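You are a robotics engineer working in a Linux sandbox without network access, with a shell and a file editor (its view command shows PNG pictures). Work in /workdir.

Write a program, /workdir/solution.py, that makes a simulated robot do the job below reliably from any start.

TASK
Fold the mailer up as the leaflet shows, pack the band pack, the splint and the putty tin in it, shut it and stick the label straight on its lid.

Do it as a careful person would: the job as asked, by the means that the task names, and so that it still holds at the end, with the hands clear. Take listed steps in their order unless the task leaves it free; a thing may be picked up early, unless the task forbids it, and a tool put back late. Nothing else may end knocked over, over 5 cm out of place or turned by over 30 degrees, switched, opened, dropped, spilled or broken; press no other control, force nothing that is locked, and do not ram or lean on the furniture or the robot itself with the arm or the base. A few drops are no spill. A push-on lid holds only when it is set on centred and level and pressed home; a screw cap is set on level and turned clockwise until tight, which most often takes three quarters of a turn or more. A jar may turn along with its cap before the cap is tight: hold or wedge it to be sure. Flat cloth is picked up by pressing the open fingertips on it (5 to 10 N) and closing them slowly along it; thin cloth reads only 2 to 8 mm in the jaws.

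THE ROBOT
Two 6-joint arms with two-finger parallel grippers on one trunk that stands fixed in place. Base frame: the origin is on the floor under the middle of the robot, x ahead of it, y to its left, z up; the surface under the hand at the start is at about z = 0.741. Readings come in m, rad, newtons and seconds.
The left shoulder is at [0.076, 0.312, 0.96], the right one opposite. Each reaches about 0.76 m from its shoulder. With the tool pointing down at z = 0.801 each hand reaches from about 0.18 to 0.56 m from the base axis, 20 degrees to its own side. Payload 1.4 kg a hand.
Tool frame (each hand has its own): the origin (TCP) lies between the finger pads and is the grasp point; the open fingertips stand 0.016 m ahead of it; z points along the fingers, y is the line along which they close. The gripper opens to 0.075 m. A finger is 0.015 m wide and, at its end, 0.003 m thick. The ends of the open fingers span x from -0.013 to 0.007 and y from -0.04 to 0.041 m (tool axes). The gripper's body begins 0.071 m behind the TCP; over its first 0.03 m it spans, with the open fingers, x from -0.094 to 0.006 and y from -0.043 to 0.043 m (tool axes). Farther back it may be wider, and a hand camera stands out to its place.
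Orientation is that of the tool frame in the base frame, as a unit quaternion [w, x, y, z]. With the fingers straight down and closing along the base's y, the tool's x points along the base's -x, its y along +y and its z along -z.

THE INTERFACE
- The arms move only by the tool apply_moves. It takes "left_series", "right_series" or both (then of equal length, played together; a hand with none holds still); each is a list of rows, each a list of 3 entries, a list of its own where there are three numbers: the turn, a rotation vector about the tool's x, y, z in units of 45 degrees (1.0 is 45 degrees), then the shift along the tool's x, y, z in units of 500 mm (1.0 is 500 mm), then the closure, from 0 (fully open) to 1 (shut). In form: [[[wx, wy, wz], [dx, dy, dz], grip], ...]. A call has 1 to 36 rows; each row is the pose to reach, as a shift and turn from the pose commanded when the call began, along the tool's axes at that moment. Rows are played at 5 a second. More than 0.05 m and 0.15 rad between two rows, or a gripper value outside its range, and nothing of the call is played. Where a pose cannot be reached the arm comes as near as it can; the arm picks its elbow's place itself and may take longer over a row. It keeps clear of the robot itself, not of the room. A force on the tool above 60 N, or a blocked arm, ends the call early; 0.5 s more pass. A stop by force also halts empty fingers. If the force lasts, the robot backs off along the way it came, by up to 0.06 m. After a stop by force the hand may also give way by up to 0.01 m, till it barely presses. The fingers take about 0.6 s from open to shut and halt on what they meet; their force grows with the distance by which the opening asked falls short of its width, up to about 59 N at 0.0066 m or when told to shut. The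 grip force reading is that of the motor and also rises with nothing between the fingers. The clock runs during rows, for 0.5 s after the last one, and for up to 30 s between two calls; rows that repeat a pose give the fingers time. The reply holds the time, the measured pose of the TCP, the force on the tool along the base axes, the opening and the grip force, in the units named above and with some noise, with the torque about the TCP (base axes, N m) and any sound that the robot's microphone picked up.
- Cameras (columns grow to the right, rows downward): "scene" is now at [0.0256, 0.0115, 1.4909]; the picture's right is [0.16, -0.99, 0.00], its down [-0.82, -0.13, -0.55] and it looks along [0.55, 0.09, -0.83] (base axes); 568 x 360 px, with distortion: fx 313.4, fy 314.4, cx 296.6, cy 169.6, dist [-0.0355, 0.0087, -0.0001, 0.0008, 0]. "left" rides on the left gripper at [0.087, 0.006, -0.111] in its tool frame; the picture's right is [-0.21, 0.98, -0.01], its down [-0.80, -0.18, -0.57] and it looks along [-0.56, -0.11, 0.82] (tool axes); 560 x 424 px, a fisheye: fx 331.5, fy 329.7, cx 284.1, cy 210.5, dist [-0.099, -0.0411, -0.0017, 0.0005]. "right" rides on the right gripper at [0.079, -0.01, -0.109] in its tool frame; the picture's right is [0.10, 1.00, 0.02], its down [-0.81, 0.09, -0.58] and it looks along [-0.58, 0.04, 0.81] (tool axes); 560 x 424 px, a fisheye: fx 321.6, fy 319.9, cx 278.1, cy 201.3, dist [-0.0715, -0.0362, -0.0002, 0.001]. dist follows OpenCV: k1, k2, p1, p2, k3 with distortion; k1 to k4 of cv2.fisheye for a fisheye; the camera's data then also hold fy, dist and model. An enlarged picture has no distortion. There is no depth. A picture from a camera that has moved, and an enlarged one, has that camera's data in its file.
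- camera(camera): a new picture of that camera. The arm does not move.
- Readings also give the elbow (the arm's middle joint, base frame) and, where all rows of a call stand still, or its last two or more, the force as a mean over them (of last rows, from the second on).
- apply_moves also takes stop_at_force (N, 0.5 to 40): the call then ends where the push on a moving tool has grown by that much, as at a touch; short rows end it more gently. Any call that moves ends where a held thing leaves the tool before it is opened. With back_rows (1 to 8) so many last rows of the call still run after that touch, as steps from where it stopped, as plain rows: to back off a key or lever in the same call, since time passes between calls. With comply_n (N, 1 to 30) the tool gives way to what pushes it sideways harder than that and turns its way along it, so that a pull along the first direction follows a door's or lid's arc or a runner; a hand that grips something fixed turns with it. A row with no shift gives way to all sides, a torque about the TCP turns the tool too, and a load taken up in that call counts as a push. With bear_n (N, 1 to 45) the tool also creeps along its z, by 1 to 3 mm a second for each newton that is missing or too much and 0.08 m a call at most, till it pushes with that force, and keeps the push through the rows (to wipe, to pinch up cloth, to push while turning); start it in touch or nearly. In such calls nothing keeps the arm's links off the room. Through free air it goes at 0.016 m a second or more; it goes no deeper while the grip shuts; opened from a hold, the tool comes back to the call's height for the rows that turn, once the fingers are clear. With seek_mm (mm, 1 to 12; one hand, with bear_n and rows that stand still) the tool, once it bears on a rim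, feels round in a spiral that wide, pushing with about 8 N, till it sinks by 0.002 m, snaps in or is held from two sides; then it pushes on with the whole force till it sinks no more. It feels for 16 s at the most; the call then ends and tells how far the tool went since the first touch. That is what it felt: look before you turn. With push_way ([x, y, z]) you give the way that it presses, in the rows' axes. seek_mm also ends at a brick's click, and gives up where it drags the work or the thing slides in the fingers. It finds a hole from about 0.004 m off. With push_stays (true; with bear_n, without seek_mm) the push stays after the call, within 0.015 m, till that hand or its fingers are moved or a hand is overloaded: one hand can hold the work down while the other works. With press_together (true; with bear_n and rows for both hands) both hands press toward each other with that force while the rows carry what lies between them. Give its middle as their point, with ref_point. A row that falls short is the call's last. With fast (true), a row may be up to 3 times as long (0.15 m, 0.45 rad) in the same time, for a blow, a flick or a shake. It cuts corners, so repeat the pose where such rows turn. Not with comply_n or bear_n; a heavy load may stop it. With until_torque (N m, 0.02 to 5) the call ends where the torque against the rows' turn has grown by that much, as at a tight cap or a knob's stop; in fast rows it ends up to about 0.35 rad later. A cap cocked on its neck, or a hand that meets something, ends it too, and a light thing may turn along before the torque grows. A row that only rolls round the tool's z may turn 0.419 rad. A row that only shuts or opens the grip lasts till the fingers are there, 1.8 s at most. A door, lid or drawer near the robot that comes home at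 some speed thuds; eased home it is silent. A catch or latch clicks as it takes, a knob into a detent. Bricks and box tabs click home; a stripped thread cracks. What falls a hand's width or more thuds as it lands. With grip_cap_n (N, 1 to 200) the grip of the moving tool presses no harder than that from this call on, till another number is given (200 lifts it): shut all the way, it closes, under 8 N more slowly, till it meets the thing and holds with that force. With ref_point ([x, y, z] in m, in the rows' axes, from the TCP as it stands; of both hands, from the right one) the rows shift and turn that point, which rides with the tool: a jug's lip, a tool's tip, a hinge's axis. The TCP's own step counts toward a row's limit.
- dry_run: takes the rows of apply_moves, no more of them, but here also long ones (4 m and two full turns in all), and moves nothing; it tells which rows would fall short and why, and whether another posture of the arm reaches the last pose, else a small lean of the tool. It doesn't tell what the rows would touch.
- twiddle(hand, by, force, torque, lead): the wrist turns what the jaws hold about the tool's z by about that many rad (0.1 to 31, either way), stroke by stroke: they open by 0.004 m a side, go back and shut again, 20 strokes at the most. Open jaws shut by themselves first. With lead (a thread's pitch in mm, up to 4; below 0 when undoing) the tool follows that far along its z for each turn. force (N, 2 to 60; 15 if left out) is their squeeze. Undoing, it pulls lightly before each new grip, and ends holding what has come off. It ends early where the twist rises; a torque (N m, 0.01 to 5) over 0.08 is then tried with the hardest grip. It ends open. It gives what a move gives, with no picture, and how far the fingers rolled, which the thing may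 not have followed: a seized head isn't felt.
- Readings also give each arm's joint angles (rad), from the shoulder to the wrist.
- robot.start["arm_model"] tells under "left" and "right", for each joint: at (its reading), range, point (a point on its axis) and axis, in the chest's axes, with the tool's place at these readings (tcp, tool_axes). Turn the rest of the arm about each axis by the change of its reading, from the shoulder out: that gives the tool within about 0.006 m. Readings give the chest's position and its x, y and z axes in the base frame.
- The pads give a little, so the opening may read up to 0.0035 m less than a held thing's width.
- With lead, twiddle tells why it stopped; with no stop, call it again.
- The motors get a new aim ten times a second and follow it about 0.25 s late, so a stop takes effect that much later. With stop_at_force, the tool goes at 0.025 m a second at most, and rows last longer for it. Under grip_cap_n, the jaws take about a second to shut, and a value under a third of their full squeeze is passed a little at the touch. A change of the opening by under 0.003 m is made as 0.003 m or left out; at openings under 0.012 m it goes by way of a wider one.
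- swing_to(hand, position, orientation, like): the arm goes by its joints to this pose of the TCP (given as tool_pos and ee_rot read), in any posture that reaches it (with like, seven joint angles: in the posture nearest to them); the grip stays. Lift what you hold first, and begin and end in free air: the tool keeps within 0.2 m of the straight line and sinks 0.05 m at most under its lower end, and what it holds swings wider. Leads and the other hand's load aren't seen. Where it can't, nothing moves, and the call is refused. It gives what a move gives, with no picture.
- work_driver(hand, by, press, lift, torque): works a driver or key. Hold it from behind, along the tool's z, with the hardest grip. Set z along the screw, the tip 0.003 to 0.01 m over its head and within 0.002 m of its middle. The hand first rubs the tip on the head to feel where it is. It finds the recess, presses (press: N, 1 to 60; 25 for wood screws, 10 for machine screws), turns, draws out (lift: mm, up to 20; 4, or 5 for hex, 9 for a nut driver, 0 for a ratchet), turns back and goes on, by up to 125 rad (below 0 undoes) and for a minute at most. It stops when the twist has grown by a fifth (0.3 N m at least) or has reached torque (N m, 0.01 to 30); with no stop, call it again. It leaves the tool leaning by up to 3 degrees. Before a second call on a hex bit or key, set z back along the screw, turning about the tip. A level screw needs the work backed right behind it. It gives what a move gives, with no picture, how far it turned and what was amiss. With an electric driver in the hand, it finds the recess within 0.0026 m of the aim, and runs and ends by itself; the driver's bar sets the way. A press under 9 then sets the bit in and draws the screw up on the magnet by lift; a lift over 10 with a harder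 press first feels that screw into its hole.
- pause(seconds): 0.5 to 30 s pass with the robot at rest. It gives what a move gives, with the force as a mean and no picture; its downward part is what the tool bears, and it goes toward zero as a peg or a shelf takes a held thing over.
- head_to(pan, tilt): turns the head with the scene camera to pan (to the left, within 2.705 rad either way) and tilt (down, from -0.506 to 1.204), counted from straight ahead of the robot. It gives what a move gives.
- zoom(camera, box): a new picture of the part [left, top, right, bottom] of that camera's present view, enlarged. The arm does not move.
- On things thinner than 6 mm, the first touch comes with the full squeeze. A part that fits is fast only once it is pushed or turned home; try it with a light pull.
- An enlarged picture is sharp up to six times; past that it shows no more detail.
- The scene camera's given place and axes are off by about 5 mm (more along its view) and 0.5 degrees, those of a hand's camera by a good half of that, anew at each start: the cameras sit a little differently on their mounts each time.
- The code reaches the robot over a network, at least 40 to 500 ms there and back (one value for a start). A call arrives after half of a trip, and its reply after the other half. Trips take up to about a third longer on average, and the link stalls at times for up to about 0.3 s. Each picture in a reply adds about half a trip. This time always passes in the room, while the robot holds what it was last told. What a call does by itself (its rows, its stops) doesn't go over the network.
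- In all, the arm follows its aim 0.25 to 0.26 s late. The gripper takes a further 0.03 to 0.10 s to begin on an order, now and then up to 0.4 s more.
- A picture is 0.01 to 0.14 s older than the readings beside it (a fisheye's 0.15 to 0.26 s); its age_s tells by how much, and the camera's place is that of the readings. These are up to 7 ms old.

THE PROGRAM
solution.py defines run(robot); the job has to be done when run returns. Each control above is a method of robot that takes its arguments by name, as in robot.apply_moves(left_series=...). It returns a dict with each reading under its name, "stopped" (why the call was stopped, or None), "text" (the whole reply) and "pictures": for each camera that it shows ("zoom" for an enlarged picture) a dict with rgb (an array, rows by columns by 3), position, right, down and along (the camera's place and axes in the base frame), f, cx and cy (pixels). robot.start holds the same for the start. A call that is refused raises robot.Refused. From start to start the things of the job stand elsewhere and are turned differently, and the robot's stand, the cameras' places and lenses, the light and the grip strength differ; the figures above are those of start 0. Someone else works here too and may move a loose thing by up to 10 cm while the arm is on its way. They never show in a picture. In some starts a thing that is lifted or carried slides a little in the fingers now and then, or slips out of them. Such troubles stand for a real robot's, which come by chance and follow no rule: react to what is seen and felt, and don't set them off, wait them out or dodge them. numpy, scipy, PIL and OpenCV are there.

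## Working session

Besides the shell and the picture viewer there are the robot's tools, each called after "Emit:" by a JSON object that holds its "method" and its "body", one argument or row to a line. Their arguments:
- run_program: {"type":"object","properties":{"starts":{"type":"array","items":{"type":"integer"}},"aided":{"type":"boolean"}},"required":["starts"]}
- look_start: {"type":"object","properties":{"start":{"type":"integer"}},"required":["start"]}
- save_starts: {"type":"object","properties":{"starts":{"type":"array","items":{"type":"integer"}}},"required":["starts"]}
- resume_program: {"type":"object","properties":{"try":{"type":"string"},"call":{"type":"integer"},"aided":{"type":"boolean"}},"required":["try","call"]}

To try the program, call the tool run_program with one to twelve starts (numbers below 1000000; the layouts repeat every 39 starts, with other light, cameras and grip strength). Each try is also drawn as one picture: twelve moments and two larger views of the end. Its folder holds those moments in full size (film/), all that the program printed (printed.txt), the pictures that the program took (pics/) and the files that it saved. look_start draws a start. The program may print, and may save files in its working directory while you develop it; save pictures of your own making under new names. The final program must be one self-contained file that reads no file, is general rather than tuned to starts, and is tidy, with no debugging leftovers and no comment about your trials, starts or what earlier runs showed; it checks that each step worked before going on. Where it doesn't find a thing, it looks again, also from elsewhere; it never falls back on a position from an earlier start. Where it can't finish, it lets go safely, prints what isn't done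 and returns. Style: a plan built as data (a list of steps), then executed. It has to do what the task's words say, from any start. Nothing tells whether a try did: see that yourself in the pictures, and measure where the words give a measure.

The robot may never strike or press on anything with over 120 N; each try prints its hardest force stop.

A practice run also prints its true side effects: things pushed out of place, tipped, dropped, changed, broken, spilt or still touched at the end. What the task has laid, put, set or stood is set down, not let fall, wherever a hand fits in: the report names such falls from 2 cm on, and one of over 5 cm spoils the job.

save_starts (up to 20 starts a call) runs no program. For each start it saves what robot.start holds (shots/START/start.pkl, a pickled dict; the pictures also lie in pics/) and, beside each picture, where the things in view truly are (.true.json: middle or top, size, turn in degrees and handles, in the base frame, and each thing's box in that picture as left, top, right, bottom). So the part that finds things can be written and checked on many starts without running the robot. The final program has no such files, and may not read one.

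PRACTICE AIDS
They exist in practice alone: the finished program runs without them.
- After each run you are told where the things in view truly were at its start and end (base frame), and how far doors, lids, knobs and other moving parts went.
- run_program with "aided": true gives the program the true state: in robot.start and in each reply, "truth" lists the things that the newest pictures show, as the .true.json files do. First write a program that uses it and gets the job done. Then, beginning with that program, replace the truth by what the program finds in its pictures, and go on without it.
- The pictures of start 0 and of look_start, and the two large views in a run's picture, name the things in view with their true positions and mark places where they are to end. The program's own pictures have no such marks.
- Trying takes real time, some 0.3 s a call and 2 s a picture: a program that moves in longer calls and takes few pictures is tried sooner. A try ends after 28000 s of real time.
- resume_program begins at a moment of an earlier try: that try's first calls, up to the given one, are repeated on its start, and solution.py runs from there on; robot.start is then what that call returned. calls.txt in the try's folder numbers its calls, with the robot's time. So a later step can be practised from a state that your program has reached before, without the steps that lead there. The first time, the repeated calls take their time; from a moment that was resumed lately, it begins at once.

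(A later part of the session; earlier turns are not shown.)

```bash
cd /workdir && mkdir -p old && cp exp/dev.py old/dev_old.py && mv exp/e[0-9]*.py old/ 2>/dev/null; 
cat > src/plan.py <<'EOF'


# ---------------------------------------------------------------- the plan

@dataclass
class Step:
    what: str
    action: Callable  # takes the bench and the number of earlier attempts
    measure: Callable  # takes the bench and tells how far the step has got
    goal: float = 0.5
    kept: float = 0.5  # once done, it has to be done again if the measure falls under this
    stand: Stand = None
    tries: int = 5


def crease(*names):
    return lambda bench: sum(bench.angles[name] for name in names)


def achieved(what):
    return lambda bench: what in bench.achieved


PLAN = [
    Step("find the things", survey, achieved("survey")),
    *[Step(f"gauge the {hand} hand", partial(calibrate, hand=hand), achieved(f"{hand} hand"), tries=3) for hand in HANDS],
]


def perform(bench, step, attempt):
    """One attempt at a step, and a look at what came of it."""
    bench.whim = bench.random.normal(0, 0.3 * min(attempt // 2, 2), (3, 3))
    try:
        if step.stand:
            bring_to(bench, step.stand, attempt)
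        step.action(bench, attempt)
        bench.step_back()
    except Trouble as trouble:
        print(f"Could not {step.what}: {trouble}.")
        bench.recover()
    if step.stand:
        with contextlib.suppress(Trouble):
            find_mailer(bench)


def execute(bench, plan):
    """Always works on the first step that is not done; gives the steps that are left."""
    while True:
        left = [step for step in plan if step.measure(bench) < (step.kept if step.what in bench.passed else step.goal)]
        bench.passed |= {step.what for step in plan[:plan.index(left[0]) if left else None]}
        if not left or bench.attempts[left[0].what] >= left[0].tries:
            return left
        step = left[0]
        bench.passed.discard(step.what)
        perform(bench, step, bench.attempts[step.what])
        bench.attempts[step.what] += 1


def run(robot):
    bench = Bench(Rig(robot))
    left = execute(bench, PLAN)
    bench.recover()
    print("Not done: " + "; ".join(step.what for step in left) if left else "Done.")
EOF
cat > exp/dev.py <<'EOF'

# ---- development helpers
import time,pickle,traceback,base64,zlib
np.set_printoptions(formatter={'float':lambda v:'%.0f'%v},linewidth=200)
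_LOG=open('log.txt','w')
NOW=[0,0]
def log(*a):
    _LOG.write(' '.join(map(str,a))+'\n');_LOG.flush()
def print(*a): log('PRINT',*a)
TRUE_NAMES={'front wall':'front','back wall':'back','lid':'lid','tuck flap':'tuck'};SHORT={'front':'F','back':'B','lid':'lid','tuck':'tuck'}
for _s in HANDS:
    for _n,_m,_k in (('front ear','front ear','fe'),('back ear','back ear','be'),('outer wall','outer','o'),('wall top','top','t'),('inner wall','inner','i'),('lid wing','wing','w')):
        TRUE_NAMES[f'{_s} {_n}']=f'{_s} {_m}';SHORT[f'{_s} {_m}']=_s[0].upper()+_k
TRUTH={};TRUE_ANGLES={};FRESH=set()
def take_truth(r):
    if r.get('truth'): FRESH.clear()
    for t in r.get('truth') or []:
        TRUTH[t['name']]=t
        if 'now' in t and t['name'][7:] in TRUE_NAMES: TRUE_ANGLES[TRUE_NAMES[t['name'][7:]]]=t['now'];FRESH.add(TRUE_NAMES[t['name'][7:]])
KNOWN=('stops so far','time_s','chest','head pan','left joints','right joints')+tuple(h+'_'+k for h in HANDS for k in ('tool','ee','contact','moment','opening','grip','joint','elbow','mean'))
def callers(n=7): return '>'.join(f.name for f in traceback.extract_stack()[-n-2:-2] if f.name[0] not in '_<' and f.name not in('play','move','note','execute','perform'))
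def wrapped(owner,name):
    def deco(f):
        space=globals() if owner is None else None
        old=space[name] if space else getattr(owner,name)
        def _new(*a,**k): return f(old,*a,**k)
        space.__setitem__(name,_new) if space else setattr(owner,name,_new)
    return deco
@wrapped(Rig,'note')
def _(old,self,r):
    before=dict(TRUTH);take_truth(r);NOW[0]=r['time_s'];NOW[1]+=1
    for n in ('mailer','label',*ITEMS):
        c,d=before.get(n),TRUTH.get(n)
        if c and (math.dist(c['centre'],d['centre'])>.004 or abs(c['yaw']-d['yaw'])>2) and not (n!='mailer' and re.search('carry|label',callers())):
            log('   MOVED',n,f"[{r['time_s']:.0f}s]",np.subtract(d['centre'],c['centre'])*1000,'%.0f'%(d['yaw']-c['yaw']),callers())
    e=' ; '.join(l for l in r['text'].replace(r['stopped'] or '@','').split('\n') if l and not l.startswith(KNOWN))
    if (e or r['stopped']) and not r.get('pictures'): log('   >>',f"[{r['time_s']:.0f}s]",r['stopped'] or '',e[:200],callers())
    return old(self,r)
def true_mailer():
    m=TRUTH['mailer'];return level(*m['centre'][:2],(m['centre'][2]+sum(m['foot_top_z']))/3-0.0015,m['yaw']*DEG)
def pstr(T): return f"{T[:3,3]*1000} {yaw_of(T)/DEG:.0f}"
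def estr(T,t,period=360): return f"err{(T[:2,3]-t['centre'][:2])*1000} {wrap(yaw_of(T)/DEG-t['yaw'],period):.1f}" if t else ''
def astr(b):
    s=''
    for n,k in SHORT.items():
        a,t=b.angles[n],TRUE_ANGLES.get(n,0)
        if 'top' in n: continue
        if 'inner' in n: h=n.split()[0];a,t=rolled(b.angles,h),t+TRUE_ANGLES.get(h+' top',0)
        if n in b.locked_creases() and abs(a-t)<4: continue
        if abs(a)>2.5 or n in FRESH and abs(t)>4: s+=f" {k}={a:.0f}"+(f"(!{t:.0f})" if n in FRESH and abs(a-t)>4 else '')
    return s
@wrapped(MailerFit,'track')
def _(old,*a):
    r=old(*a);COVER.append(r[2]);return r
COVER=[]
@wrapped(None,'find_mailer')
def _(old,b):
    COVER.clear();t=time.process_time()
    try: old(b)
    finally: log(f"  SEEN [{NOW[0]:.0f}s] {pstr(b.mailer)} {estr(b.mailer,TRUTH.get('mailer'))} c{np.array(COVER)*100} {time.process_time()-t:.0f}s |"+astr(b))
@wrapped(None,'find_blank')
def _(old,b):
    old(b);log(f"  BLANK {pstr(b.mailer)} {estr(b.mailer,TRUTH.get('mailer'))} dz{(b.mailer[2,3]-true_mailer()[2,3])*1e3 if TRUTH else 0:.1f} edge {b.edge[0]:.3f} {b.edge[1]:.2f}")
@wrapped(None,'find_item')
def _(old,b,n):
    old(b,n);i,t=b.items[n],TRUTH.get(n);log(f"  ITEM {n} {pstr(i.place)} {estr(i.place,t,180)} size{i.size*1e3}",*((np.array(t['size'])*1e3,'tilt',t['tilt']) if t else ()),'in',pstr(inverse(b.mailer)@i.place))
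@wrapped(None,'find_label')
def _(old,b):
    old(b);t=TRUTH.get('label');log(f"  LABEL {pstr(b.label)} {estr(b.label,t)}",'dz%.1f'%((b.label[2,3]-t['centre'][2])*1e3) if t else '')
def snapshot(b):
    d={k:v for k,v in vars(b).items() if k not in('rig','arms','eyes','random','items')};d['items']={n:vars(i) for n,i in b.items.items()}
    return dict(bench=d,arms={h:(a.errors,a.mount) for h,a in b.arms.items()},correction=b.eyes.correction,call=NOW[1])
SNAPS=[]
@wrapped(None,'perform')
def _(old,b,step,attempt):
    SNAPS.append(pickle.loads(pickle.dumps(snapshot(b))));pickle.dump(SNAPS,open('snaps.pkl','wb'))
    log(f"STEP [{NOW[0]:.0f}s #{NOW[1]}] {step.what} ({attempt}) cpu {time.process_time():.0f}");old(b,step,attempt)
@wrapped(Trouble,'__init__')
def _(old,self,*a):
    old(self,*a);self.where=callers(6)
Trouble.__str__=lambda self:self.args[0]+' @'+self.where
def resumed(robot,blob):
    s=pickle.loads(zlib.decompress(base64.b64decode(blob)));r=robot.pause(seconds=0.5)
    for h in HANDS: r['pictures'].update(robot.camera(camera=h)['pictures'])
    robot.start=r;b=Bench(Rig(robot));vars(b).update(s['bench']);b.items={n:Item(**i) for n,i in b.items.items()};b.eyes.correction=s['correction']
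    for h,a in b.arms.items(): a.errors,a.mount=s['arms'][h];b.rig.come_to_rest(h)
    b.eyes.turn(HEAD_POSES[0]);NOW[1]+=s['call']+3;return b
def state(b,tag,*hands):
    s=f"   [{NOW[0]:.0f}s] {tag}: ";Mi=inverse(b.mailer)
    for h in hands:
        a=b.arms[h];s+=f"{h[0]} tip{apply(Mi@a.at,TIP)*1000} z{(Mi@a.at)[:3,2]*9} F{Mi[:3,:3]@a.force} o{a.opening*1000:.0f} "
    log(s,' '.join(f"{SHORT[n]}={a:.0f}" for n,a in TRUE_ANGLES.items() if n in FRESH and abs(a-b.seen[n])>5))
VERB=[0]
@wrapped(Bench,'play')
def _(old,self,*sts,**k):
    n=len(sts[0].stops);step=VERB[0] or n
    for i in range(0,n,step):
        ps=[st[i:i+step] for st in sts];old(self,*ps,**k)
        if VERB[0] or not k and n>5: state(self,f"{i+len(ps[0].stops)}/{n} lag"+''.join(f"{self.mailer[:3,:3].T@self.short_of(p)*1000}" for p in ps),*[p.hand for p in ps],*self.holds)
def shot(b,p=(0,0,30),w=.16): b.eyes.close_up(apply(b.mailer,np.array(p)*MM),w,w*.7)
def why(b,hand,stop):
    r=b.room(hand,stop.angles,stop.without,(PARKED[OTHER[hand]],1.));T=b.mailer@stop.poses;ok=solve_arm(hand,T)[1]>.04
    log('why: reach',ok.sum(),'of',len(ok));T=T[ok]
    if not len(T): return
    g=r.clearance(T,stop.closure,True);F=folded({**b.angles,**stop.angles})
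    for k in np.argsort(-g)[:1]:
        parts={n:apply(b.mailer@F[n],PANEL_POINTS[n]) for n in PANELS if n not in stop.without};parts={n:p[p[:,2]>b.mailer[2,3]+.005] for n,p in parts.items()};parts.update({n:p for n,p in b.things.items() if n not in stop.without})
        far=whole_arm(OTHER[hand],PARKED[OTHER[hand]],1.)
        base=Room(hand,r.table,np.zeros((0,3)),far).clearance(T[k:k+1],stop.closure,True)[0]
        gs={n:Room(hand,-1,p,far).clearance(T[k:k+1],stop.closure,True)[0] for n,p in parts.items() if len(p)}
        log('  why z',(inverse(b.mailer)@T[k])[:3,2]*9,'x',(inverse(b.mailer)@T[k])[:3,0]*9,'table/trunk %.0f other %.0f'%(base*1e3,r.from_robot(T[k:k+1],stop.closure)[0]*1e3),{n:round(v*1e3) for n,v in gs.items() if v<.006})
WHY=[1]
@wrapped(Bench,'plan')
def _(old,self,hand,*choices):
    try: return old(self,hand,*choices)
    except Trouble as e:
        m=re.search(r'stop (\d+)',str(e))
        if m and WHY[0] and not re.search('slide|carrying',e.where): why(self,hand,choices[-1][int(m[1])])
        raise
@wrapped(Room,'route')
def _(old,self,start,goal,closure,random):
    try: return old(self,start,goal,closure,random)
    except Trouble:
        E=np.array([start,goal]);log('why route: gaps',self.clearance(E,closure)*1e3,'robot',self.from_robot(E,closure)*1e3,'room',solve_arm(self.hand,E)[1]*100,'at',(E[:,:3,3]*1e3).ravel(),closure);raise
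@wrapped(None,'camera_over_blank')
def _(old,view,mailer):
    guess=view.pose;c=old(view,mailer);CAL.append('-' if c is None else '%.0f/%.1f'%(gap(guess,c)[0]*1e3,gap(guess,c)[1]/DEG))
    if len(CAL)==10: log('  CAL',*CAL);CAL.clear()
    return c
CAL=[]
@wrapped(None,'execute')
def _(old,b,plan):
    t=time.time()
    try: return old(b,plan)
    except Exception: log(traceback.format_exc()[-1500:]);return plan
    finally: SNAPS.append(snapshot(b));pickle.dump(SNAPS,open('snaps.pkl','wb'));log(f"END [{NOW[0]:.0f}s #{NOW[1]}] real {time.time()-t:.0f} cpu {time.process_time():.0f}")
EOF
cat > b.sh <<'EOF'
cd /workdir; cat src/core.py src/blank.py src/sight.py src/survey.py src/motion.py src/look.py src/work.py src/fold.py src/pack.py src/slide.py src/shut.py src/label.py src/plan.py > clean.py
if [ "$1" = clean ]; then cp clean.py solution.py; else cat clean.py exp/dev.py ${1:+exp/$1.py} > solution.py; fi; python3 -m py_compile solution.py
EOF
python3 - <<'EOF'
import sys;sys.path.insert(0,'/workdir/tools')
from ed import sub
sub('core.py','from typing','from functools import partial\nfrom typing')
sub('work.py','        self.random =','        self.passed, self.attempts = set(), Counter()  # of the plan\'s steps\n        self.random =')
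sub('motion.py','self.errors, self.known = self.USUAL, False','self.errors = self.USUAL')
sub('look.py','    arm.known = len(seen) >= 7 and np.percentile(np.abs(fit.fun), 85) < 2.5 + attempt and gap(mailer, bench.mailer)[0] < 2 * MM',
 '    if len(seen) >= 7 and np.percentile(np.abs(fit.fun), 85) < 2.5 + attempt and gap(mailer, bench.mailer)[0] < 2 * MM:\n        bench.achieved.add(f"{hand} hand")',
 'apply(bench.mailer, RIM)])\n','apply(bench.mailer, RIM)])\n    bench.achieved.add("survey")\n')
EOF
echo 'class Stand: pass' >> src/slide.py; sh b.sh; python3 -m pyflakes clean.py 2>&1 | head; sed -n 186,258p src/core.py; sed -n 1,64p src/sight.py
```

```text
python3.13: No module named pyflakes
# ---------------------------------------------------------------- cameras

class View:
    """A picture with its camera's lens and place."""

    def __init__(self, data):
        self.rgb = cv2.GaussianBlur(np.asarray(data["rgb"], np.float32), (0, 0), 0.8)
        u, _, vt = np.linalg.svd(np.column_stack([data["right"], data["down"], data["along"]]))
        self.given = pose(u @ vt, data["position"])
        self.pose = self.given
        self.focal = np.array([data["f"], data.get("fy", data["f"])], float)
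        self.centre = np.array([data["cx"], data["cy"]], float)
        self.model = data.get("model")
        self.dist = np.asarray(data.get("dist", np.zeros(5)), float)
        self.size = np.array(self.rgb.shape[1::-1])

    def project(self, points, place=None):
        T = self.pose if place is None else place
        c = (np.asarray(points, float) - T[:3, 3]) @ T[:3, :3]
        k = self.dist
        if self.model == "fisheye":
            r = np.hypot(c[..., 0], c[..., 1]) + 1e-12
            t = np.minimum(np.arctan2(r, c[..., 2]), 1.25)
            t2 = t * t
            xy = c[..., :2] * (t * (1 + t2 * (k[0] + t2 * (k[1] + t2 * (k[2] + t2 * k[3])))) / r)[..., None]
        else:
            xy = c[..., :2] / np.maximum(c[..., 2:], 1e-3)
            if self.model:
                x, y = xy[..., 0], xy[..., 1]
                r2 = np.minimum(x * x + y * y, 3.0)
                g = 1 + r2 * (k[0] + r2 * (k[1] + r2 * k[4]))
                xy = np.stack([x * g + 2 * k[2] * x * y + k[3] * (r2 + 2 * x * x),
                               y * g + 2 * k[3] * x * y + k[2] * (r2 + 2 * y * y)], -1)
        return xy * self.focal + self.centre

    def rays(self, pixels):
        xy = (np.asarray(pixels, float) - self.centre) / self.focal
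        k = self.dist
        if self.model == "fisheye":
            d = np.linalg.norm(xy, axis=-1, keepdims=True) + 1e-12
            t = np.linspace(0, 1.2, 240)
            t = np.interp(d, t * (1 + k[0] * t ** 2 + k[1] * t ** 4 + k[2] * t ** 6 + k[3] * t ** 8), t)
            c = np.concatenate([xy / d * np.sin(t), np.cos(t)], -1)
        else:
            if self.model:
                xy = cv2.undistortPoints(xy.reshape(-1, 1, 2), np.eye(3), k).reshape(xy.shape)
            c = np.concatenate([xy, np.ones_like(xy[..., :1])], -1)
            c /= np.linalg.norm(c, axis=-1, keepdims=True)
        return c @ self.pose[:3, :3].T

    def on_plane(self, pixels, height):
        d, o = self.rays(pixels), self.pose[:3, 3]
        return o + d * ((height - o[2]) / np.minimum(d[..., 2:], -1e-3))

    def inside(self, pixels, border=2):
        return np.all((pixels >= border) & (pixels <= self.size - 1 - border), axis=-1)


def sample(image, pixels):
    """Values of an image at a grid of fractional pixels."""
    pixels = np.asarray(pixels, np.float32)
    return cv2.remap(image, pixels[..., 0], pixels[..., 1], cv2.INTER_LINEAR, borderMode=cv2.BORDER_REPLICATE)


def read_pose(reply, hand):
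    w, x, y, z = reply[hand + "_ee_rot"]
    return pose(Rotation.from_quat([x, y, z, w]).as_matrix(), reply[hand + "_tool_pos"])


def quaternion(T):
    x, y, z, w = Rotation.from_matrix(T[:3, :3]).as_quat()
    return [float(w), float(x), float(y), float(z)]


# ---------------------------------------------------------------- outlines in pictures

def greenness(rgb):
    return np.minimum(rgb[..., 1], rgb[..., 2]) - rgb[..., 0]


def tealness(rgb):
    """From 0 to 1: how much a colour is like the card's."""
    return np.clip((greenness(rgb) / (rgb[..., 0] + 6) - 0.06) / 0.34, 0, 1)


def blobs(mask, least=20):
    """The connected parts of a mask, largest first."""
    _, labels, stats, _ = cv2.connectedComponentsWithStats(mask.astype(np.uint8))
    areas = stats[1:, cv2.CC_STAT_AREA]
    return [labels == k + 1 for k in np.argsort(-areas)[:8] if areas[k] >= least]


def closed(mask, size):
    return cv2.morphologyEx(mask.astype(np.uint8), cv2.MORPH_CLOSE, cv2.getStructuringElement(cv2.MORPH_ELLIPSE, (size, size))) > 0


def fit_outline(view, contrast, outline, start, spread, reaches, weigh=None):
    """Adjusts parameters till an outline lies where a contrast picture steps down.

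    outline(parameters) gives points on it and points a little outside it; weigh(parameters) how much each counts.
    Gives the parameters and, for each point, whether it lies on such a step.
    """
    x = np.zeros(len(start))
    for reach in reaches:
        pixels, beyond = view.project(outline(start + x * spread))
        across = unit(beyond - pixels)
        steps = np.arange(-reach - 1, reach + 1.1, 0.5)
        profile = sample(contrast, pixels[:, None] + across[:, None] * steps[:, None])
        drops, steps = np.nan_to_num(profile[:, :-2] - profile[:, 2:]), steps[1:-1]
        peaks = np.argmax(drops * np.exp(-(steps / reach) ** 2), axis=1)
        shares = np.maximum(drops, 1e-3) ** 2 * (np.abs(steps - steps[peaks, None]) < 1.6)
        offsets = shares @ steps / shares.sum(1)
        found = (drops[np.arange(len(peaks)), peaks] > 2.5) & view.inside(pixels)
        weights = found * (weigh(start + x * spread) if weigh else 1.0)
        slopes = np.column_stack([np.sum((view.project(outline(start + (x + 1e-3 * d) * spread)[0]) - pixels) * across, 1)
                                  for d in np.eye(len(x))]) / 1e-3
        change = np.zeros(len(x))
        for scale in reach * np.array([0.5, 0.3, 0.2, 0.2]):
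            misses = offsets - slopes @ change
            pull = slopes.T * weights / (scale ** 2 + misses ** 2)
            change = np.linalg.solve(pull @ slopes + np.eye(len(x)), pull @ offsets - x)
        x += change
    return start + x * spread, found & (np.abs(misses) < 1.6)


def fit_camera(view, contrast, points, spread, reaches):
    """The pose from which a view shows an outline of known place; with the count of points that agree."""
    def moved(x):
        return view.pose @ pose(rot(x[:3]), x[3:])

    x, agree = fit_outline(view, contrast, lambda x: apply(view.pose @ inverse(moved(x)), points), np.zeros(6),
                           np.repeat(spread, 3), reaches)
    return moved(x), int(agree.sum())


# ---------------------------------------------------------------- seeing the mailer
```

```bash
cd /workdir && cat > tools/fake.py <<'EOF'
"""kinematic stand-in for the robot: catches code errors and planning failures offline"""
import sys,pickle,os,time,json,cv2,numpy as np
D=os.environ.get('D','/workdir/tmp');os.makedirs(D,exist_ok=True);os.chdir(D);sys.path.insert(0,'/workdir')
import solution as S
class Fake:
    class Refused(Exception): pass
    def __init__(s,st):
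        s.start=pickle.load(open(f'/workdir/shots/{st}/start.pkl','rb'));s.truth={}
        for c in ['scene','right','left']:
            for t in json.load(open(f'/workdir/shots/{st}/pics/000_{c}.true.json'))['things']: s.truth[t['name']]=t
        s.T={h:S.read_pose(s.start,h) for h in S.HANDS};s.t=0;s.g={h:0 for h in S.HANDS};s.width=0
    def reply(s,**pics):
        r=dict(s.start);r.update(text='',stopped=None,time_s=s.t,pictures=pics)
        for h in S.HANDS: r[h+'_tool_pos']=s.T[h][:3,3].tolist();r[h+'_ee_rot']=S.quaternion(s.T[h]);r[h+'_opening']=max(s.width,0.075*(1-s.g[h]))
        return r
    def apply_moves(s,**k):
        for h in S.HANDS:
            if h+'_series' in k:
                A=s.T[h];rows=k[h+'_series'];assert len(rows)<=36
                for w,d,g in rows:
                    B=A@S.pose(S.rot(np.array(w)*45*S.DEG),np.array(d)*0.5);a,b=S.gap(s.T[h],B);assert a<=0.05 and b<=0.15,(a,b);s.T[h]=B;s.g[h]=g
        s.t+=len(rows)*0.2+0.5;return s.reply()
    def pause(s,seconds): s.t+=seconds;return s.reply()
    def head_to(s,**k): return s.reply()
    def swing_to(s,**k): return s.reply()
    def camera(s,camera): return s.reply(**{camera:s.start['pictures'][camera]})
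    def zoom(s,camera,box):
        p=s.start['pictures'][camera];v=S.View(p);k=568/(box[2]-box[0]);H=int((box[3]-box[1])*k)
        q={n:p[n] for n in('position','right','down','along')};q.update(f=p['f']*k,cx=(p['cx']-box[0])*k,cy=(p['cy']-box[1])*k,rgb=np.zeros((H,568,3)))
        w=S.View(q);px=np.moveaxis(np.indices(w.size),0,-1).swapaxes(0,1);q['rgb']=S.sample(np.asarray(p['rgb']),v.project(w.rays(px)+w.pose[:3,3]));return s.reply(zoom=q)
def stub(f,st):
    T=f.truth
    def find_blank(b):
        m=T['mailer'];b.mailer=S.level(*m['centre'][:2],m['foot_top_z'][0],m['yaw']*S.DEG);b.edge=EDGES[st%39];b.eyes.overview();b.table_hue=S.table_hue(b.eyes.whole,b.mailer[2,3])
    def find_item(b,n):
        t=T[n];b.items.setdefault(n,S.Item(S.level(*t['centre'][:2],t['foot_top_z'][0],t['yaw']*S.DEG),np.array(t['size'])));b.things[n]=S.box_points(b.items[n].place,t['size'])
    def find_label(b):
        t=T['label'];b.label=S.level(*t['centre'],t['yaw']*S.DEG);b.things['feeder']=S.box_points(b.label@S.FEEDER_FOOT,S.FEEDER)
    def find_mailer(b): b.seen=dict(b.angles);S.log('  SEEN',S.pstr(b.mailer),S.astr(b))
    S.find_blank,S.find_item,S.find_label,S.find_mailer=find_blank,find_item,find_label,find_mailer
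    S.standing_things=lambda *a:LEAF.get(st%39,np.zeros((0,3)))
    S.camera_over_blank=lambda view,m:view.pose
    exec(open('/workdir/tools/stubs.py').read(),dict(S=S,f=f,np=np,os=os))
S.Bench.short_of=lambda b,s:np.zeros(3)
_lg=S.Bench.let_go
def lg(b,h):
    if h in b.holds: b.rig.move({h:[b.holds[h][0]]},0.2)
    _lg(b,h)
S.Bench.let_go=lg
if __name__=='__main__':
    st=int(sys.argv[1]);f=Fake(st)
    if os.environ.get('PERC'): S.TRUTH.update(f.truth)
    else: EDGES,LEAF=pickle.load(open('/workdir/tools/edges.pkl','rb'));stub(f,st)
    S.run(f);print(open('log.txt').read())
EOF
PERC=1 python3 tools/fake.py 3 2>&1 | cut -c1-200 | tail -30
```

```text
STEP [0s #0] find the things (0) cpu 1
  BLANK [405 -17 745] -125 err[-3 -5] 0.5 dz-2.1 edge 0.251 0.01
PRINT Could not find the things: the label is not to be seen @survey>find_label>search.
STEP [6s #19] find the things (1) cpu 2
  BLANK [406 -18 745] -125 err[-2 -6] 0.5 dz-1.8 edge 0.254 0.00
PRINT Could not find the things: the label is not to be seen @survey>find_label>search.
STEP [8s #36] find the things (2) cpu 2
  BLANK [406 -18 745] -125 err[-2 -6] 0.5 dz-1.6 edge 0.254 0.00
PRINT Could not find the things: the label is not to be seen @survey>find_label>search.
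STEP [10s #53] find the things (3) cpu 3
  BLANK [406 -17 745] -125 err[-2 -5] 0.5 dz-1.7 edge 0.254 0.00
PRINT Could not find the things: the label is not to be seen @survey>find_label>search.
STEP [11s #70] find the things (4) cpu 4
  BLANK [406 -18 745] -125 err[-2 -6] 0.5 dz-1.5 edge 0.254 0.00
PRINT Could not find the things: the label is not to be seen @survey>find_label>search.
END [12s #87] real 4 cpu 5
PRINT Not done: find the things; gauge the left hand; gauge the right hand
```

```bash
cd /workdir && cat > exp/p1.py <<'EOF'
def run(robot):
    b=Bench(Rig(robot));t=time.time()
    def go(f,*a):
        try: f(b,*a)
        except Trouble as e: log('Trouble',e)
        except Exception: log(traceback.format_exc()[-900:])
    go(Bench.step_back);go(find_blank);go(find_label)
    for n in ITEMS: go(find_item,n)
    b.eyes.turn(HEAD_POSES[0])
    for n in ('label',*ITEMS):
        if n in TRUTH and (n not in b.items if n!='label' else b.label is None): b.eyes.close_up(np.array(TRUTH[n]['centre']),.13,.1)
    pickle.dump(dict(truth=TRUTH,snap=snapshot(b)),open('data.pkl','wb'))
    log('real',time.time()-t,NOW)
    for h in HANDS: go(calibrate,0,h);log('  errors',b.arms[h].errors/Arm.SPREAD*10,b.achieved)
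    log('real',time.time()-t,NOW)
@wrapped(None,'least_squares')
def _(old,*a,**k):
    r=old(*a,**k)
    if len(r.fun)>=21+6*7: log('   fit n=%d p85=%.2f max=%.1f'%((len(r.fun)-21)/6,np.percentile(np.abs(r.fun),85),np.abs(r.fun).max()))
    return r
EOF
sh b.sh p1; PERC=1 python3 tools/fake.py 12 2>&1 | cut -c1-200 | tail -30
```

```text
  BLANK [447 118 739] -84 err[-3 -1] -0.1 dz5.0 edge 0.284 -0.09
Trouble the label is not to be seen @go>find_label>search
  ITEM band pack [468 -229 739] 163 err[-5 1] -1.0 size[82 49 19] [83 49 18] tilt 0 in [347 -15 0] -113
  ITEM splint [571 464 739] 72 err[-2 -2] -2.3 size[71 42 18] [67 40 19] tilt 0 in [-332 160 0] 156
  ITEM putty tin [482 425 739] 56 err[0 1] 29.3 size[49 49 18] [52 52 18] tilt 0 in [-302 67 0] 140
real 1.472553014755249 [6.2, 32]
  CAL - - - - - - - - - -
  SEEN [47s] [447 118 739] -84 err[-3 -1] -0.1 c[94] 4s | lid=-3 Lbe=-3 Rbe=-7
  errors [0 0 0 0 0 0 0 0 0 17 7 2 3 17 15 0 0 0 0 0 0] set()
  CAL - - - - - - - - - -
  SEEN [80s] [447 118 739] -84 err[-3 -1] -0.1 c[94] 4s | lid=-4 Lbe=-4 Rfe=-3 Rbe=-8
  errors [0 0 0 0 0 0 0 0 0 17 7 2 3 17 15 0 0 0 0 0 0] set()
real 10.383409976959229 [80.00000000000004, 96]
```

Emit:
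{"method": "run_program", "body": {
  "starts": [0,2,7,10,13,18,22,25,27,31,35,36],
  "aided": true
}}

```text
start 0: the program crashed; ended at 6 s after 9 calls; force stops 0; side effects: none; picture: runs/109_start0/film.png
truly, at the start (base frame, m): mailer middle [0.407, -0.007, 0.742], turned -87.0 degrees; band pack middle [0.591, 0.289, 0.75], turned 86.0 degrees; mailer inside top [0.411, -0.006, 0.744], turned -87.0 degrees; splint middle [0.506, 0.372, 0.75], turned -136.0 degrees; putty tin middle [0.495, -0.28, 0.751], turned 84.0 degrees; label middle [0.784, -0.195, 0.816], turned -46.0 degrees; mailer right front ear middle [0.322, -0.139, 0.742], turned to -0.0 degrees (shut 90.0, open 0.0); mailer front wall middle [0.314, -0.011, 0.742], turned to 0.0 degrees (shut 90.0, open 0.0); mailer right outer wall middle [0.414, -0.141, 0.742], turned to 0.0 degrees (shut 90.0, open 0.0); mailer right wall top middle [0.416, -0.176, 0.742], turned to 0.0 degrees (shut 90.0, open 0.0); mailer right inner wall middle [0.418, -0.21, 0.742], turned to 0.0 degrees (shut 90.0, open 0.0); mailer right back ear middle [0.505, -0.129, 0.742], turned to 0.0 degrees (shut 90.0, open 0.0); mailer back wall middle [0.5, -0.002, 0.742], turned to -0.0 degrees (shut 90.0, open 0.0); mailer left front ear middle [0.309, 0.116, 0.742], turned to -0.0 degrees (shut 90.0, open 0.0); mailer left outer wall middle [0.4, 0.128, 0.742], turned to 0.0 degrees (shut 90.0, open 0.0); mailer right lid wing middle [0.598, -0.112, 0.742], turned to 0.0 degrees (shut 90.0, open 0.0)
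truly, at the end (base frame, m): mailer middle [0.407, -0.007, 0.742], turned -87.0 degrees; band pack middle [0.591, 0.289, 0.75], turned 86.0 degrees; mailer inside top [0.411, -0.006, 0.744], turned -87.0 degrees; splint middle [0.506, 0.372, 0.75], turned -136.0 degrees; putty tin middle [0.495, -0.28, 0.751], turned 84.0 degrees; label middle [0.784, -0.195, 0.816], turned -46.0 degrees; mailer left inner wall middle [0.396, 0.197, 0.742], turned to 0.0 degrees (shut 90.0, open 0.0); mailer right inner wall middle [0.418, -0.21, 0.742], turned to 0.0 degrees (shut 90.0, open 0.0); mailer right wall top middle [0.416, -0.176, 0.742], turned to 0.0 degrees (shut 90.0, open 0.0); mailer left wall top middle [0.398, 0.163, 0.742], turned to 0.0 degrees (shut 90.0, open 0.0); mailer right front ear middle [0.322, -0.139, 0.742], turned to -0.0 degrees (shut 90.0, open 0.0); mailer left front ear middle [0.309, 0.116, 0.742], turned to -0.0 degrees (shut 90.0, open 0.0); mailer right outer wall middle [0.414, -0.141, 0.742], turned to 0.0 degrees (shut 90.0, open 0.0); mailer left outer wall middle [0.4, 0.128, 0.742], turned to 0.0 degrees (shut 90.0, open 0.0)
truly, parts that move: mailer right front ear turns from 90 (shut) to 0 (open) degrees: -0 at the start, -0 to -0 on the way, -0 at the end; mailer front wall turns from 90 (shut) to 0 (open) degrees: 0 at the start, 0 to 0 on the way, 0 at the end; mailer right outer wall turns from 90 (shut) to 0 (open) degrees: 0 at the start, 0 to 0 on the way, 0 at the end; mailer right wall top turns from 90 (shut) to 0 (open) degrees: 0 at the start, 0 to 0 on the way, 0 at the end; mailer right inner wall turns from 90 (shut) to 0 (open) degrees: 0 at the start, 0 to 0 on the way, 0 at the end; mailer right back ear turns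 from 90 (shut) to 0 (open) degrees: 0 at the start, 0 to 0 on the way, 0 at the end; mailer back wall turns from 90 (shut) to 0 (open) degrees: -0 at the start, -0 to -0 on the way, -0 at the end; mailer left front ear turns from 90 (shut) to 0 (open) degrees: -0 at the start, -0 to -0 on the way, -0 at the end
Traceback (most recent call last):
  File "solution.py", line 2371, in run
    if n in TRUTH and (n not in b.items if n!='label' else b.label is None): b.eyes.close_up(np.array(TRUTH[n]['centre']),.13,.1)
                                                                             ~~~~~~~~~~~~~~~^^^^^^^^^^^^^^^^^^^^^^^^^^^^^^^^^^^^^
  File "solution.py", line 1166, in close_up
    half = np.minimum(whole.focal * (half_width, half_height) / apply(inverse(whole.pose), point)[2], whole.size / 2 - 1)
                      ^^^^^^^^^^^
AttributeError: 'NoneType' object has no attribute 'focal'

start 2: the program crashed; ended at 9 s after 9 calls; force stops 0; side effects: none; picture: runs/109_start2/film.png
truly, at the start (base frame, m): mailer middle [0.359, -0.017, 0.75], turned -85.0 degrees; band pack middle [0.51, -0.392, 0.757], turned 120.0 degrees; mailer inside top [0.363, -0.016, 0.751], turned -85.0 degrees; splint middle [0.675, 0.162, 0.758], turned -128.0 degrees; putty tin middle [0.606, 0.229, 0.757], turned 114.0 degrees; label middle [0.626, -0.321, 0.823], turned -93.0 degrees; mailer right inner wall middle [0.375, -0.22, 0.75], turned to 0.0 degrees (shut 90.0, open 0.0); mailer right wall top middle [0.373, -0.186, 0.75], turned to 0.0 degrees (shut 90.0, open 0.0); mailer right outer wall middle [0.37, -0.151, 0.75], turned to 0.0 degrees (shut 90.0, open 0.0); mailer right front ear middle [0.278, -0.151, 0.75], turned to -0.0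 degrees (shut 90.0, open 0.0); mailer right back ear middle [0.461, -0.137, 0.75], turned to 0.0 degrees (shut 90.0, open 0.0); mailer front wall middle [0.267, -0.024, 0.75], turned to 0.0 degrees (shut 90.0, open 0.0); mailer back wall middle [0.452, -0.009, 0.75], turned to -0.0 degrees (shut 90.0, open 0.0); mailer right lid wing middle [0.553, -0.117, 0.75], turned to 0.0 degrees (shut 90.0, open 0.0); mailer left inner wall middle [0.343, 0.187, 0.75], turned to 0.0 degrees (shut 90.0, open 0.0); mailer lid middle [0.543, -0.002, 0.75], turned to -0.0 degrees (shut 90.0, open 0.0)
truly, at the end (base frame, m): mailer middle [0.359, -0.017, 0.75], turned -85.0 degrees; band pack middle [0.51, -0.392, 0.757], turned 120.0 degrees; mailer inside top [0.363, -0.016, 0.751], turned -85.0 degrees; splint middle [0.675, 0.162, 0.758], turned -128.0 degrees; putty tin middle [0.606, 0.229, 0.757], turned 114.0 degrees; label middle [0.626, -0.321, 0.823], turned -93.0 degrees; mailer right inner wall middle [0.375, -0.22, 0.75], turned to 0.0 degrees (shut 90.0, open 0.0); mailer left inner wall middle [0.343, 0.187, 0.75], turned to 0.0 degrees (shut 90.0, open 0.0); mailer right wall top middle [0.373, -0.186, 0.75], turned to 0.0 degrees (shut 90.0, open 0.0); mailer right front ear middle [0.278, -0.151, 0.75], turned to -0.0 degrees (shut 90.0, open 0.0); mailer left wall top middle [0.346, 0.153, 0.75], turned to 0.0 degrees (shut 90.0, open 0.0); mailer right outer wall middle [0.37, -0.151, 0.75], turned to 0.0 degrees (shut 90.0, open 0.0); mailer left outer wall middle [0.348, 0.118, 0.75], turned to 0.0 degrees (shut 90.0, open 0.0); mailer left front ear middle [0.258, 0.103, 0.75], turned to -0.0 degrees (shut 90.0, open 0.0); mailer right back ear middle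 [0.461, -0.137, 0.75], turned to 0.0 degrees (shut 90.0, open 0.0)
truly, parts that move: mailer right inner wall turns from 90 (shut) to 0 (open) degrees: 0 at the start, 0 to 0 on the way, 0 at the end; mailer right wall top turns from 90 (shut) to 0 (open) degrees: 0 at the start, 0 to 0 on the way, 0 at the end; mailer right outer wall turns from 90 (shut) to 0 (open) degrees: 0 at the start, 0 to 0 on the way, 0 at the end; mailer right front ear turns from 90 (shut) to 0 (open) degrees: -0 at the start, -0 to -0 on the way, -0 at the end; mailer right back ear turns from 90 (shut) to 0 (open) degrees: 0 at the start, 0 to 0 on the way, 0 at the end; mailer front wall turns from 90 (shut) to 0 (open) degrees: 0 at the start, 0 to 0 on the way, 0 at the end; mailer back wall turns from 90 (shut) to 0 (open) degrees: -0 at the start, -0 to -0 on the way, -0 at the end; mailer right lid wing turns from 90 (shut) to 0 (open) degrees: 0 at the start, 0 to 0 on the way, 0 at the end
Traceback (most recent call last):
  File "solution.py", line 2371, in run
    if n in TRUTH and (n not in b.items if n!='label' else b.label is None): b.eyes.close_up(np.array(TRUTH[n]['centre']),.13,.1)
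                                                                             ~~~~~~~~~~~~~~~^^^^^^^^^^^^^^^^^^^^^^^^^^^^^^^^^^^^^
  File "solution.py", line 1166, in close_up
    half = np.minimum(whole.focal * (half_width, half_height) / apply(inverse(whole.pose), point)[2], whole.size / 2 - 1)
                      ^^^^^^^^^^^
AttributeError: 'NoneType' object has no attribute 'focal'

start 7: the program crashed; ended at 9 s after 9 calls; force stops 0; side effects: none; picture: runs/109_start7/film.png
truly, at the start (base frame, m): mailer middle [0.344, 0.067, 0.75], turned -96.0 degrees; band pack middle [0.333, -0.313, 0.758], turned -95.0 degrees; mailer inside top [0.348, 0.067, 0.751], turned -96.0 degrees; splint middle [0.498, 0.356, 0.758], turned 85.0 degrees; putty tin middle [0.566, 0.27, 0.758], turned -132.0 degrees; label middle [0.451, -0.279, 0.823], turned -86.0 degrees; mailer right outer wall middle [0.331, -0.067, 0.75], turned to 0.0 degrees (shut 90.0, open 0.0); mailer right wall top middle [0.327, -0.102, 0.75], turned to 0.0 degrees (shut 90.0, open 0.0); mailer right inner wall middle [0.324, -0.136, 0.75], turned to 0.0 degrees (shut 90.0, open 0.0); mailer right front ear middle [0.24, -0.05, 0.75], turned to -0.0 degrees (shut 90.0, open 0.0); mailer right back ear middle [0.423, -0.069, 0.75], turned to 0.0 degrees (shut 90.0, open 0.0); mailer left front ear middle [0.266, 0.203, 0.75], turned to -0.0 degrees (shut 90.0, open 0.0); mailer left outer wall middle [0.358, 0.202, 0.75], turned to 0.0 degrees (shut 90.0, open 0.0); mailer left wall top middle [0.362, 0.236, 0.75], turned to 0.0 degrees (shut 90.0, open 0.0); mailer front wall middle [0.252, 0.077, 0.75], turned to 0.0 degrees (shut 90.0, open 0.0); mailer left inner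 wall middle [0.365, 0.27, 0.75], turned to 0.0 degrees (shut 90.0, open 0.0)
truly, at the end (base frame, m): mailer middle [0.344, 0.067, 0.75], turned -96.0 degrees; band pack middle [0.333, -0.313, 0.758], turned -95.0 degrees; mailer inside top [0.348, 0.067, 0.751], turned -96.0 degrees; splint middle [0.498, 0.356, 0.758], turned 85.0 degrees; putty tin middle [0.566, 0.27, 0.758], turned -132.0 degrees; label middle [0.451, -0.279, 0.823], turned -86.0 degrees; mailer left inner wall middle [0.365, 0.27, 0.75], turned to 0.0 degrees (shut 90.0, open 0.0); mailer left wall top middle [0.362, 0.236, 0.75], turned to 0.0 degrees (shut 90.0, open 0.0); mailer left front ear middle [0.266, 0.203, 0.75], turned to -0.0 degrees (shut 90.0, open 0.0); label feeder middle [0.488, -0.277, 0.786], turned -86.0 degrees; mailer left outer wall middle [0.358, 0.202, 0.75], turned to 0.0 degrees (shut 90.0, open 0.0); mailer left back ear middle [0.449, 0.185, 0.75], turned to 0.0 degrees (shut 90.0, open 0.0); mailer right inner wall middle [0.324, -0.136, 0.75], turned to 0.0 degrees (shut 90.0, open 0.0); mailer right wall top middle [0.327, -0.102, 0.75], turned to 0.0 degrees (shut 90.0, open 0.0); mailer front wall middle [0.252, 0.077, 0.75], turned to 0.0 degrees (shut 90.0, open 0.0)
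truly, parts that move: mailer right outer wall turns from 90 (shut) to 0 (open) degrees: 0 at the start, 0 to 0 on the way, 0 at the end; mailer right wall top turns from 90 (shut) to 0 (open) degrees: 0 at the start, 0 to 0 on the way, 0 at the end; mailer right inner wall turns from 90 (shut) to 0 (open) degrees: 0 at the start, 0 to 0 on the way, 0 at the end; mailer right front ear turns from 90 (shut) to 0 (open) degrees: -0 at the start, -0 to -0 on the way, -0 at the end; mailer right back ear turns from 90 (shut) to 0 (open) degrees: 0 at the start, 0 to 0 on the way, 0 at the end; mailer left front ear turns from 90 (shut) to 0 (open) degrees: -0 at the start, -0 to -0 on the way, -0 at the end; mailer left outer wall turns from 90 (shut) to 0 (open) degrees: 0 at the start, 0 to 0 on the way, 0 at the end; mailer left wall top turns from 90 (shut) to 0 (open) degrees: 0 at the start, 0 to 0 on the way, 0 at the end
Traceback (most recent call last):
  File "solution.py", line 2371, in run
    if n in TRUTH and (n not in b.items if n!='label' else b.label is None): b.eyes.close_up(np.array(TRUTH[n]['centre']),.13,.1)
                                                                             ~~~~~~~~~~~~~~~^^^^^^^^^^^^^^^^^^^^^^^^^^^^^^^^^^^^^
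  File "solution.py", line 1166, in close_up
    half = np.minimum(whole.focal * (half_width, half_height) / apply(inverse(whole.pose), point)[2], whole.size / 2 - 1)
                      ^^^^^^^^^^^
AttributeError: 'NoneType' object has no attribute 'focal'

start 10: the program crashed; ended at 9 s after 9 calls; force stops 0; side effects: none; picture: runs/109_start10/film.png
truly, at the start (base frame, m): mailer middle [0.434, -0.068, 0.732], turned -78.0 degrees; band pack middle [0.349, -0.361, 0.739], turned 50.0 degrees; mailer inside top [0.438, -0.067, 0.734], turned -78.0 degrees; splint middle [0.54, 0.191, 0.739], turned 112.0 degrees; putty tin middle [0.429, 0.199, 0.74], turned 23.0 degrees; label middle [0.542, -0.343, 0.806], turned -105.0 degrees; mailer right front ear middle [0.369, -0.211, 0.732], turned to -0.0 degrees (shut 90.0, open 0.0); mailer right wall top middle [0.468, -0.234, 0.732], turned to 0.0 degrees (shut 90.0, open 0.0); mailer right inner wall middle [0.475, -0.268, 0.732], turned to 0.0 degrees (shut 90.0, open 0.0); mailer right outer wall middle [0.461, -0.2, 0.732], turned to 0.0 degrees (shut 90.0, open 0.0); mailer front wall middle [0.343, -0.086, 0.732], turned to 0.0 degrees (shut 90.0, open 0.0); mailer right back ear middle [0.549, -0.174, 0.732], turned to 0.0 degrees (shut 90.0, open 0.0); label feeder middle [0.577, -0.353, 0.768], turned -105.0 degrees; mailer back wall middle [0.525, -0.049, 0.732], turned to -0.0 degrees (shut 90.0, open 0.0); mailer right lid wing middle [0.638, -0.144, 0.732], turned to 0.0 degrees (shut 90.0, open 0.0); mailer left front ear middle [0.318, 0.039, 0.732], turned to -0.0 degrees (shut 90.0, open 0.0)
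truly, at the end (base frame, m): mailer middle [0.434, -0.068, 0.732], turned -78.0 degrees; band pack middle [0.349, -0.361, 0.739], turned 50.0 degrees; mailer inside top [0.438, -0.067, 0.734], turned -78.0 degrees; splint middle [0.54, 0.191, 0.739], turned 112.0 degrees; putty tin middle [0.429, 0.199, 0.74], turned 23.0 degrees; label middle [0.542, -0.343, 0.806], turned -105.0 degrees; mailer right front ear middle [0.369, -0.211, 0.732], turned to -0.0 degrees (shut 90.0, open 0.0); mailer right inner wall middle [0.475, -0.268, 0.732], turned to 0.0 degrees (shut 90.0, open 0.0); mailer right wall top middle [0.468, -0.234, 0.732], turned to 0.0 degrees (shut 90.0, open 0.0); label feeder middle [0.577, -0.353, 0.768], turned -105.0 degrees; mailer right outer wall middle [0.461, -0.2, 0.732], turned to 0.0 degrees (shut 90.0, open 0.0); mailer left inner wall middle [0.393, 0.132, 0.732], turned to 0.0 degrees (shut 90.0, open 0.0)
truly, parts that move: mailer right front ear turns from 90 (shut) to 0 (open) degrees: -0 at the start, -0 to -0 on the way, -0 at the end; mailer right wall top turns from 90 (shut) to 0 (open) degrees: 0 at the start, 0 to 0 on the way, 0 at the end; mailer right inner wall turns from 90 (shut) to 0 (open) degrees: 0 at the start, 0 to 0 on the way, 0 at the end; mailer right outer wall turns from 90 (shut) to 0 (open) degrees: 0 at the start, 0 to 0 on the way, 0 at the end; mailer front wall turns from 90 (shut) to 0 (open) degrees: 0 at the start, 0 to 0 on the way, 0 at the end; mailer right back ear turns from 90 (shut) to 0 (open) degrees: 0 at the start, 0 to 0 on the way, 0 at the end; mailer back wall turns from 90 (shut) to 0 (open) degrees: -0 at the start, -0 to -0 on the way, -0 at the end; mailer right lid wing turns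 from 90 (shut) to 0 (open) degrees: 0 at the start, 0 to 0 on the way, 0 at the end
Traceback (most recent call last):
  File "solution.py", line 2371, in run
    if n in TRUTH and (n not in b.items if n!='label' else b.label is None): b.eyes.close_up(np.array(TRUTH[n]['centre']),.13,.1)
                                                                             ~~~~~~~~~~~~~~~^^^^^^^^^^^^^^^^^^^^^^^^^^^^^^^^^^^^^
  File "solution.py", line 1166, in close_up
    half = np.minimum(whole.focal * (half_width, half_height) / apply(inverse(whole.pose), point)[2], whole.size / 2 - 1)
                      ^^^^^^^^^^^
AttributeError: 'NoneType' object has no attribute 'focal'

start 13: the program crashed; ended at 7 s after 9 calls; force stops 0; side effects: none; picture: runs/109_start13/film.png
truly, at the start (base frame, m): mailer middle [0.454, 0.065, 0.744], turned 35.0 degrees; band pack middle [0.607, -0.306, 0.752], turned 35.0 degrees; mailer inside top [0.452, 0.068, 0.746], turned 35.0 degrees; splint middle [0.228, 0.353, 0.752], turned -179.0 degrees; putty tin middle [0.53, 0.379, 0.752], turned -123.0 degrees; label middle [0.515, -0.19, 0.818], turned -63.0 degrees; mailer lid middle [0.348, 0.216, 0.744], turned to -0.0 degrees (shut 90.0, open 0.0); mailer back wall middle [0.401, 0.141, 0.744], turned to -0.0 degrees (shut 90.0, open 0.0); mailer left lid wing middle [0.253, 0.15, 0.744], turned to 0.0 degrees (shut 90.0, open 0.0); mailer left back ear middle [0.297, 0.066, 0.744], turned to 0.0 degrees (shut 90.0, open 0.0); mailer tuck flap middle [0.298, 0.287, 0.744], turned to -0.0 degrees (shut 90.0, open 0.0); mailer right lid wing middle [0.442, 0.283, 0.744], turned to 0.0 degrees (shut 90.0, open 0.0); mailer right back ear middle [0.506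, 0.213, 0.744], turned to 0.0 degrees (shut 90.0, open 0.0); mailer left outer wall middle [0.344, -0.013, 0.744], turned to 0.0 degrees (shut 90.0, open 0.0); mailer left wall top middle [0.316, -0.033, 0.744], turned to 0.0 degrees (shut 90.0, open 0.0); mailer right outer wall middle [0.565, 0.143, 0.744], turned to 0.0 degrees (shut 90.0, open 0.0)
truly, at the end (base frame, m): mailer middle [0.454, 0.065, 0.744], turned 35.0 degrees; band pack middle [0.607, -0.306, 0.752], turned 35.0 degrees; mailer inside top [0.452, 0.068, 0.746], turned 35.0 degrees; splint middle [0.228, 0.353, 0.752], turned -179.0 degrees; putty tin middle [0.53, 0.379, 0.752], turned -123.0 degrees; label middle [0.515, -0.19, 0.818], turned -63.0 degrees; mailer tuck flap middle [0.298, 0.287, 0.744], turned to -0.0 degrees (shut 90.0, open 0.0); mailer right lid wing middle [0.442, 0.283, 0.744], turned to 0.0 degrees (shut 90.0, open 0.0); mailer lid middle [0.348, 0.216, 0.744], turned to -0.0 degrees (shut 90.0, open 0.0); mailer left lid wing middle [0.253, 0.15, 0.744], turned to 0.0 degrees (shut 90.0, open 0.0); mailer right back ear middle [0.506, 0.213, 0.744], turned to 0.0 degrees (shut 90.0, open 0.0); mailer back wall middle [0.401, 0.141, 0.744], turned to -0.0 degrees (shut 90.0, open 0.0)
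truly, parts that move: mailer lid turns from 90 (shut) to 0 (open) degrees: -0 at the start, -0 to -0 on the way, -0 at the end; mailer back wall turns from 90 (shut) to 0 (open) degrees: -0 at the start, -0 to -0 on the way, -0 at the end; mailer left lid wing turns from 90 (shut) to 0 (open) degrees: 0 at the start, 0 to 0 on the way, 0 at the end; mailer left back ear turns from 90 (shut) to 0 (open) degrees: 0 at the start, 0 to 0 on the way, 0 at the end; mailer tuck flap turns from 90 (shut) to 0 (open) degrees: -0 at the start, -0 to -0 on the way, -0 at the end; mailer right lid wing turns from 90 (shut) to 0 (open) degrees: 0 at the start, 0 to 0 on the way, 0 at the end; mailer right back ear turns from 90 (shut) to 0 (open) degrees: 0 at the start, 0 to 0 on the way, 0 at the end; mailer left outer wall turns from 90 (shut) to 0 (open) degrees: 0 at the start, 0 to 0 on the way, 0 at the end
Traceback (most recent call last):
  File "solution.py", line 2371, in run
    if n in TRUTH and (n not in b.items if n!='label' else b.label is None): b.eyes.close_up(np.array(TRUTH[n]['centre']),.13,.1)
                                                                             ~~~~~~~~~~~~~~~^^^^^^^^^^^^^^^^^^^^^^^^^^^^^^^^^^^^^
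  File "solution.py", line 1166, in close_up
    half = np.minimum(whole.focal * (half_width, half_height) / apply(inverse(whole.pose), point)[2], whole.size / 2 - 1)
                      ^^^^^^^^^^^
AttributeError: 'NoneType' object has no attribute 'focal'

start 18: the program crashed; ended at 9 s after 9 calls; force stops 0; side effects: none; picture: runs/109_start18/film.png
truly, at the start (base frame, m): mailer middle [0.304, 0.117, 0.749], turned -98.0 degrees; band pack middle [0.343, 0.451, 0.756], turned 103.0 degrees; mailer inside top [0.308, 0.116, 0.75], turned -98.0 degrees; splint middle [0.233, -0.177, 0.757], turned 96.0 degrees; putty tin middle [0.257, 0.416, 0.756], turned -162.0 degrees; label middle [0.442, -0.198, 0.822], turned -61.0 degrees; mailer right outer wall middle [0.285, -0.017, 0.749], turned to 0.0 degrees (shut 90.0, open 0.0); mailer right wall top middle [0.28, -0.051, 0.749], turned to 0.0 degrees (shut 90.0, open 0.0); mailer right front ear middle [0.195, 0.004, 0.749], turned to -0.0 degrees (shut 90.0, open 0.0); mailer right inner wall middle [0.275, -0.085, 0.749], turned to 0.0 degrees (shut 90.0, open 0.0); mailer right back ear middle [0.377, -0.022, 0.749], turned to 0.0 degrees (shut 90.0, open 0.0); mailer front wall middle [0.212, 0.13, 0.749], turned to 0.0 degrees (shut 90.0, open 0.0); mailer back wall middle [0.396, 0.103, 0.749], turned to -0.0 degrees (shut 90.0, open 0.0); mailer left wall top middle [0.329, 0.285, 0.749], turned to 0.0 degrees (shut 90.0, open 0.0); mailer left outer wall middle [0.324, 0.251, 0.749], turned to 0.0 degrees (shut 90.0, open 0.0); mailer left front ear middle [0.232, 0.256, 0.749], turned to -0.0 degrees (shut 90.0, open 0.0)
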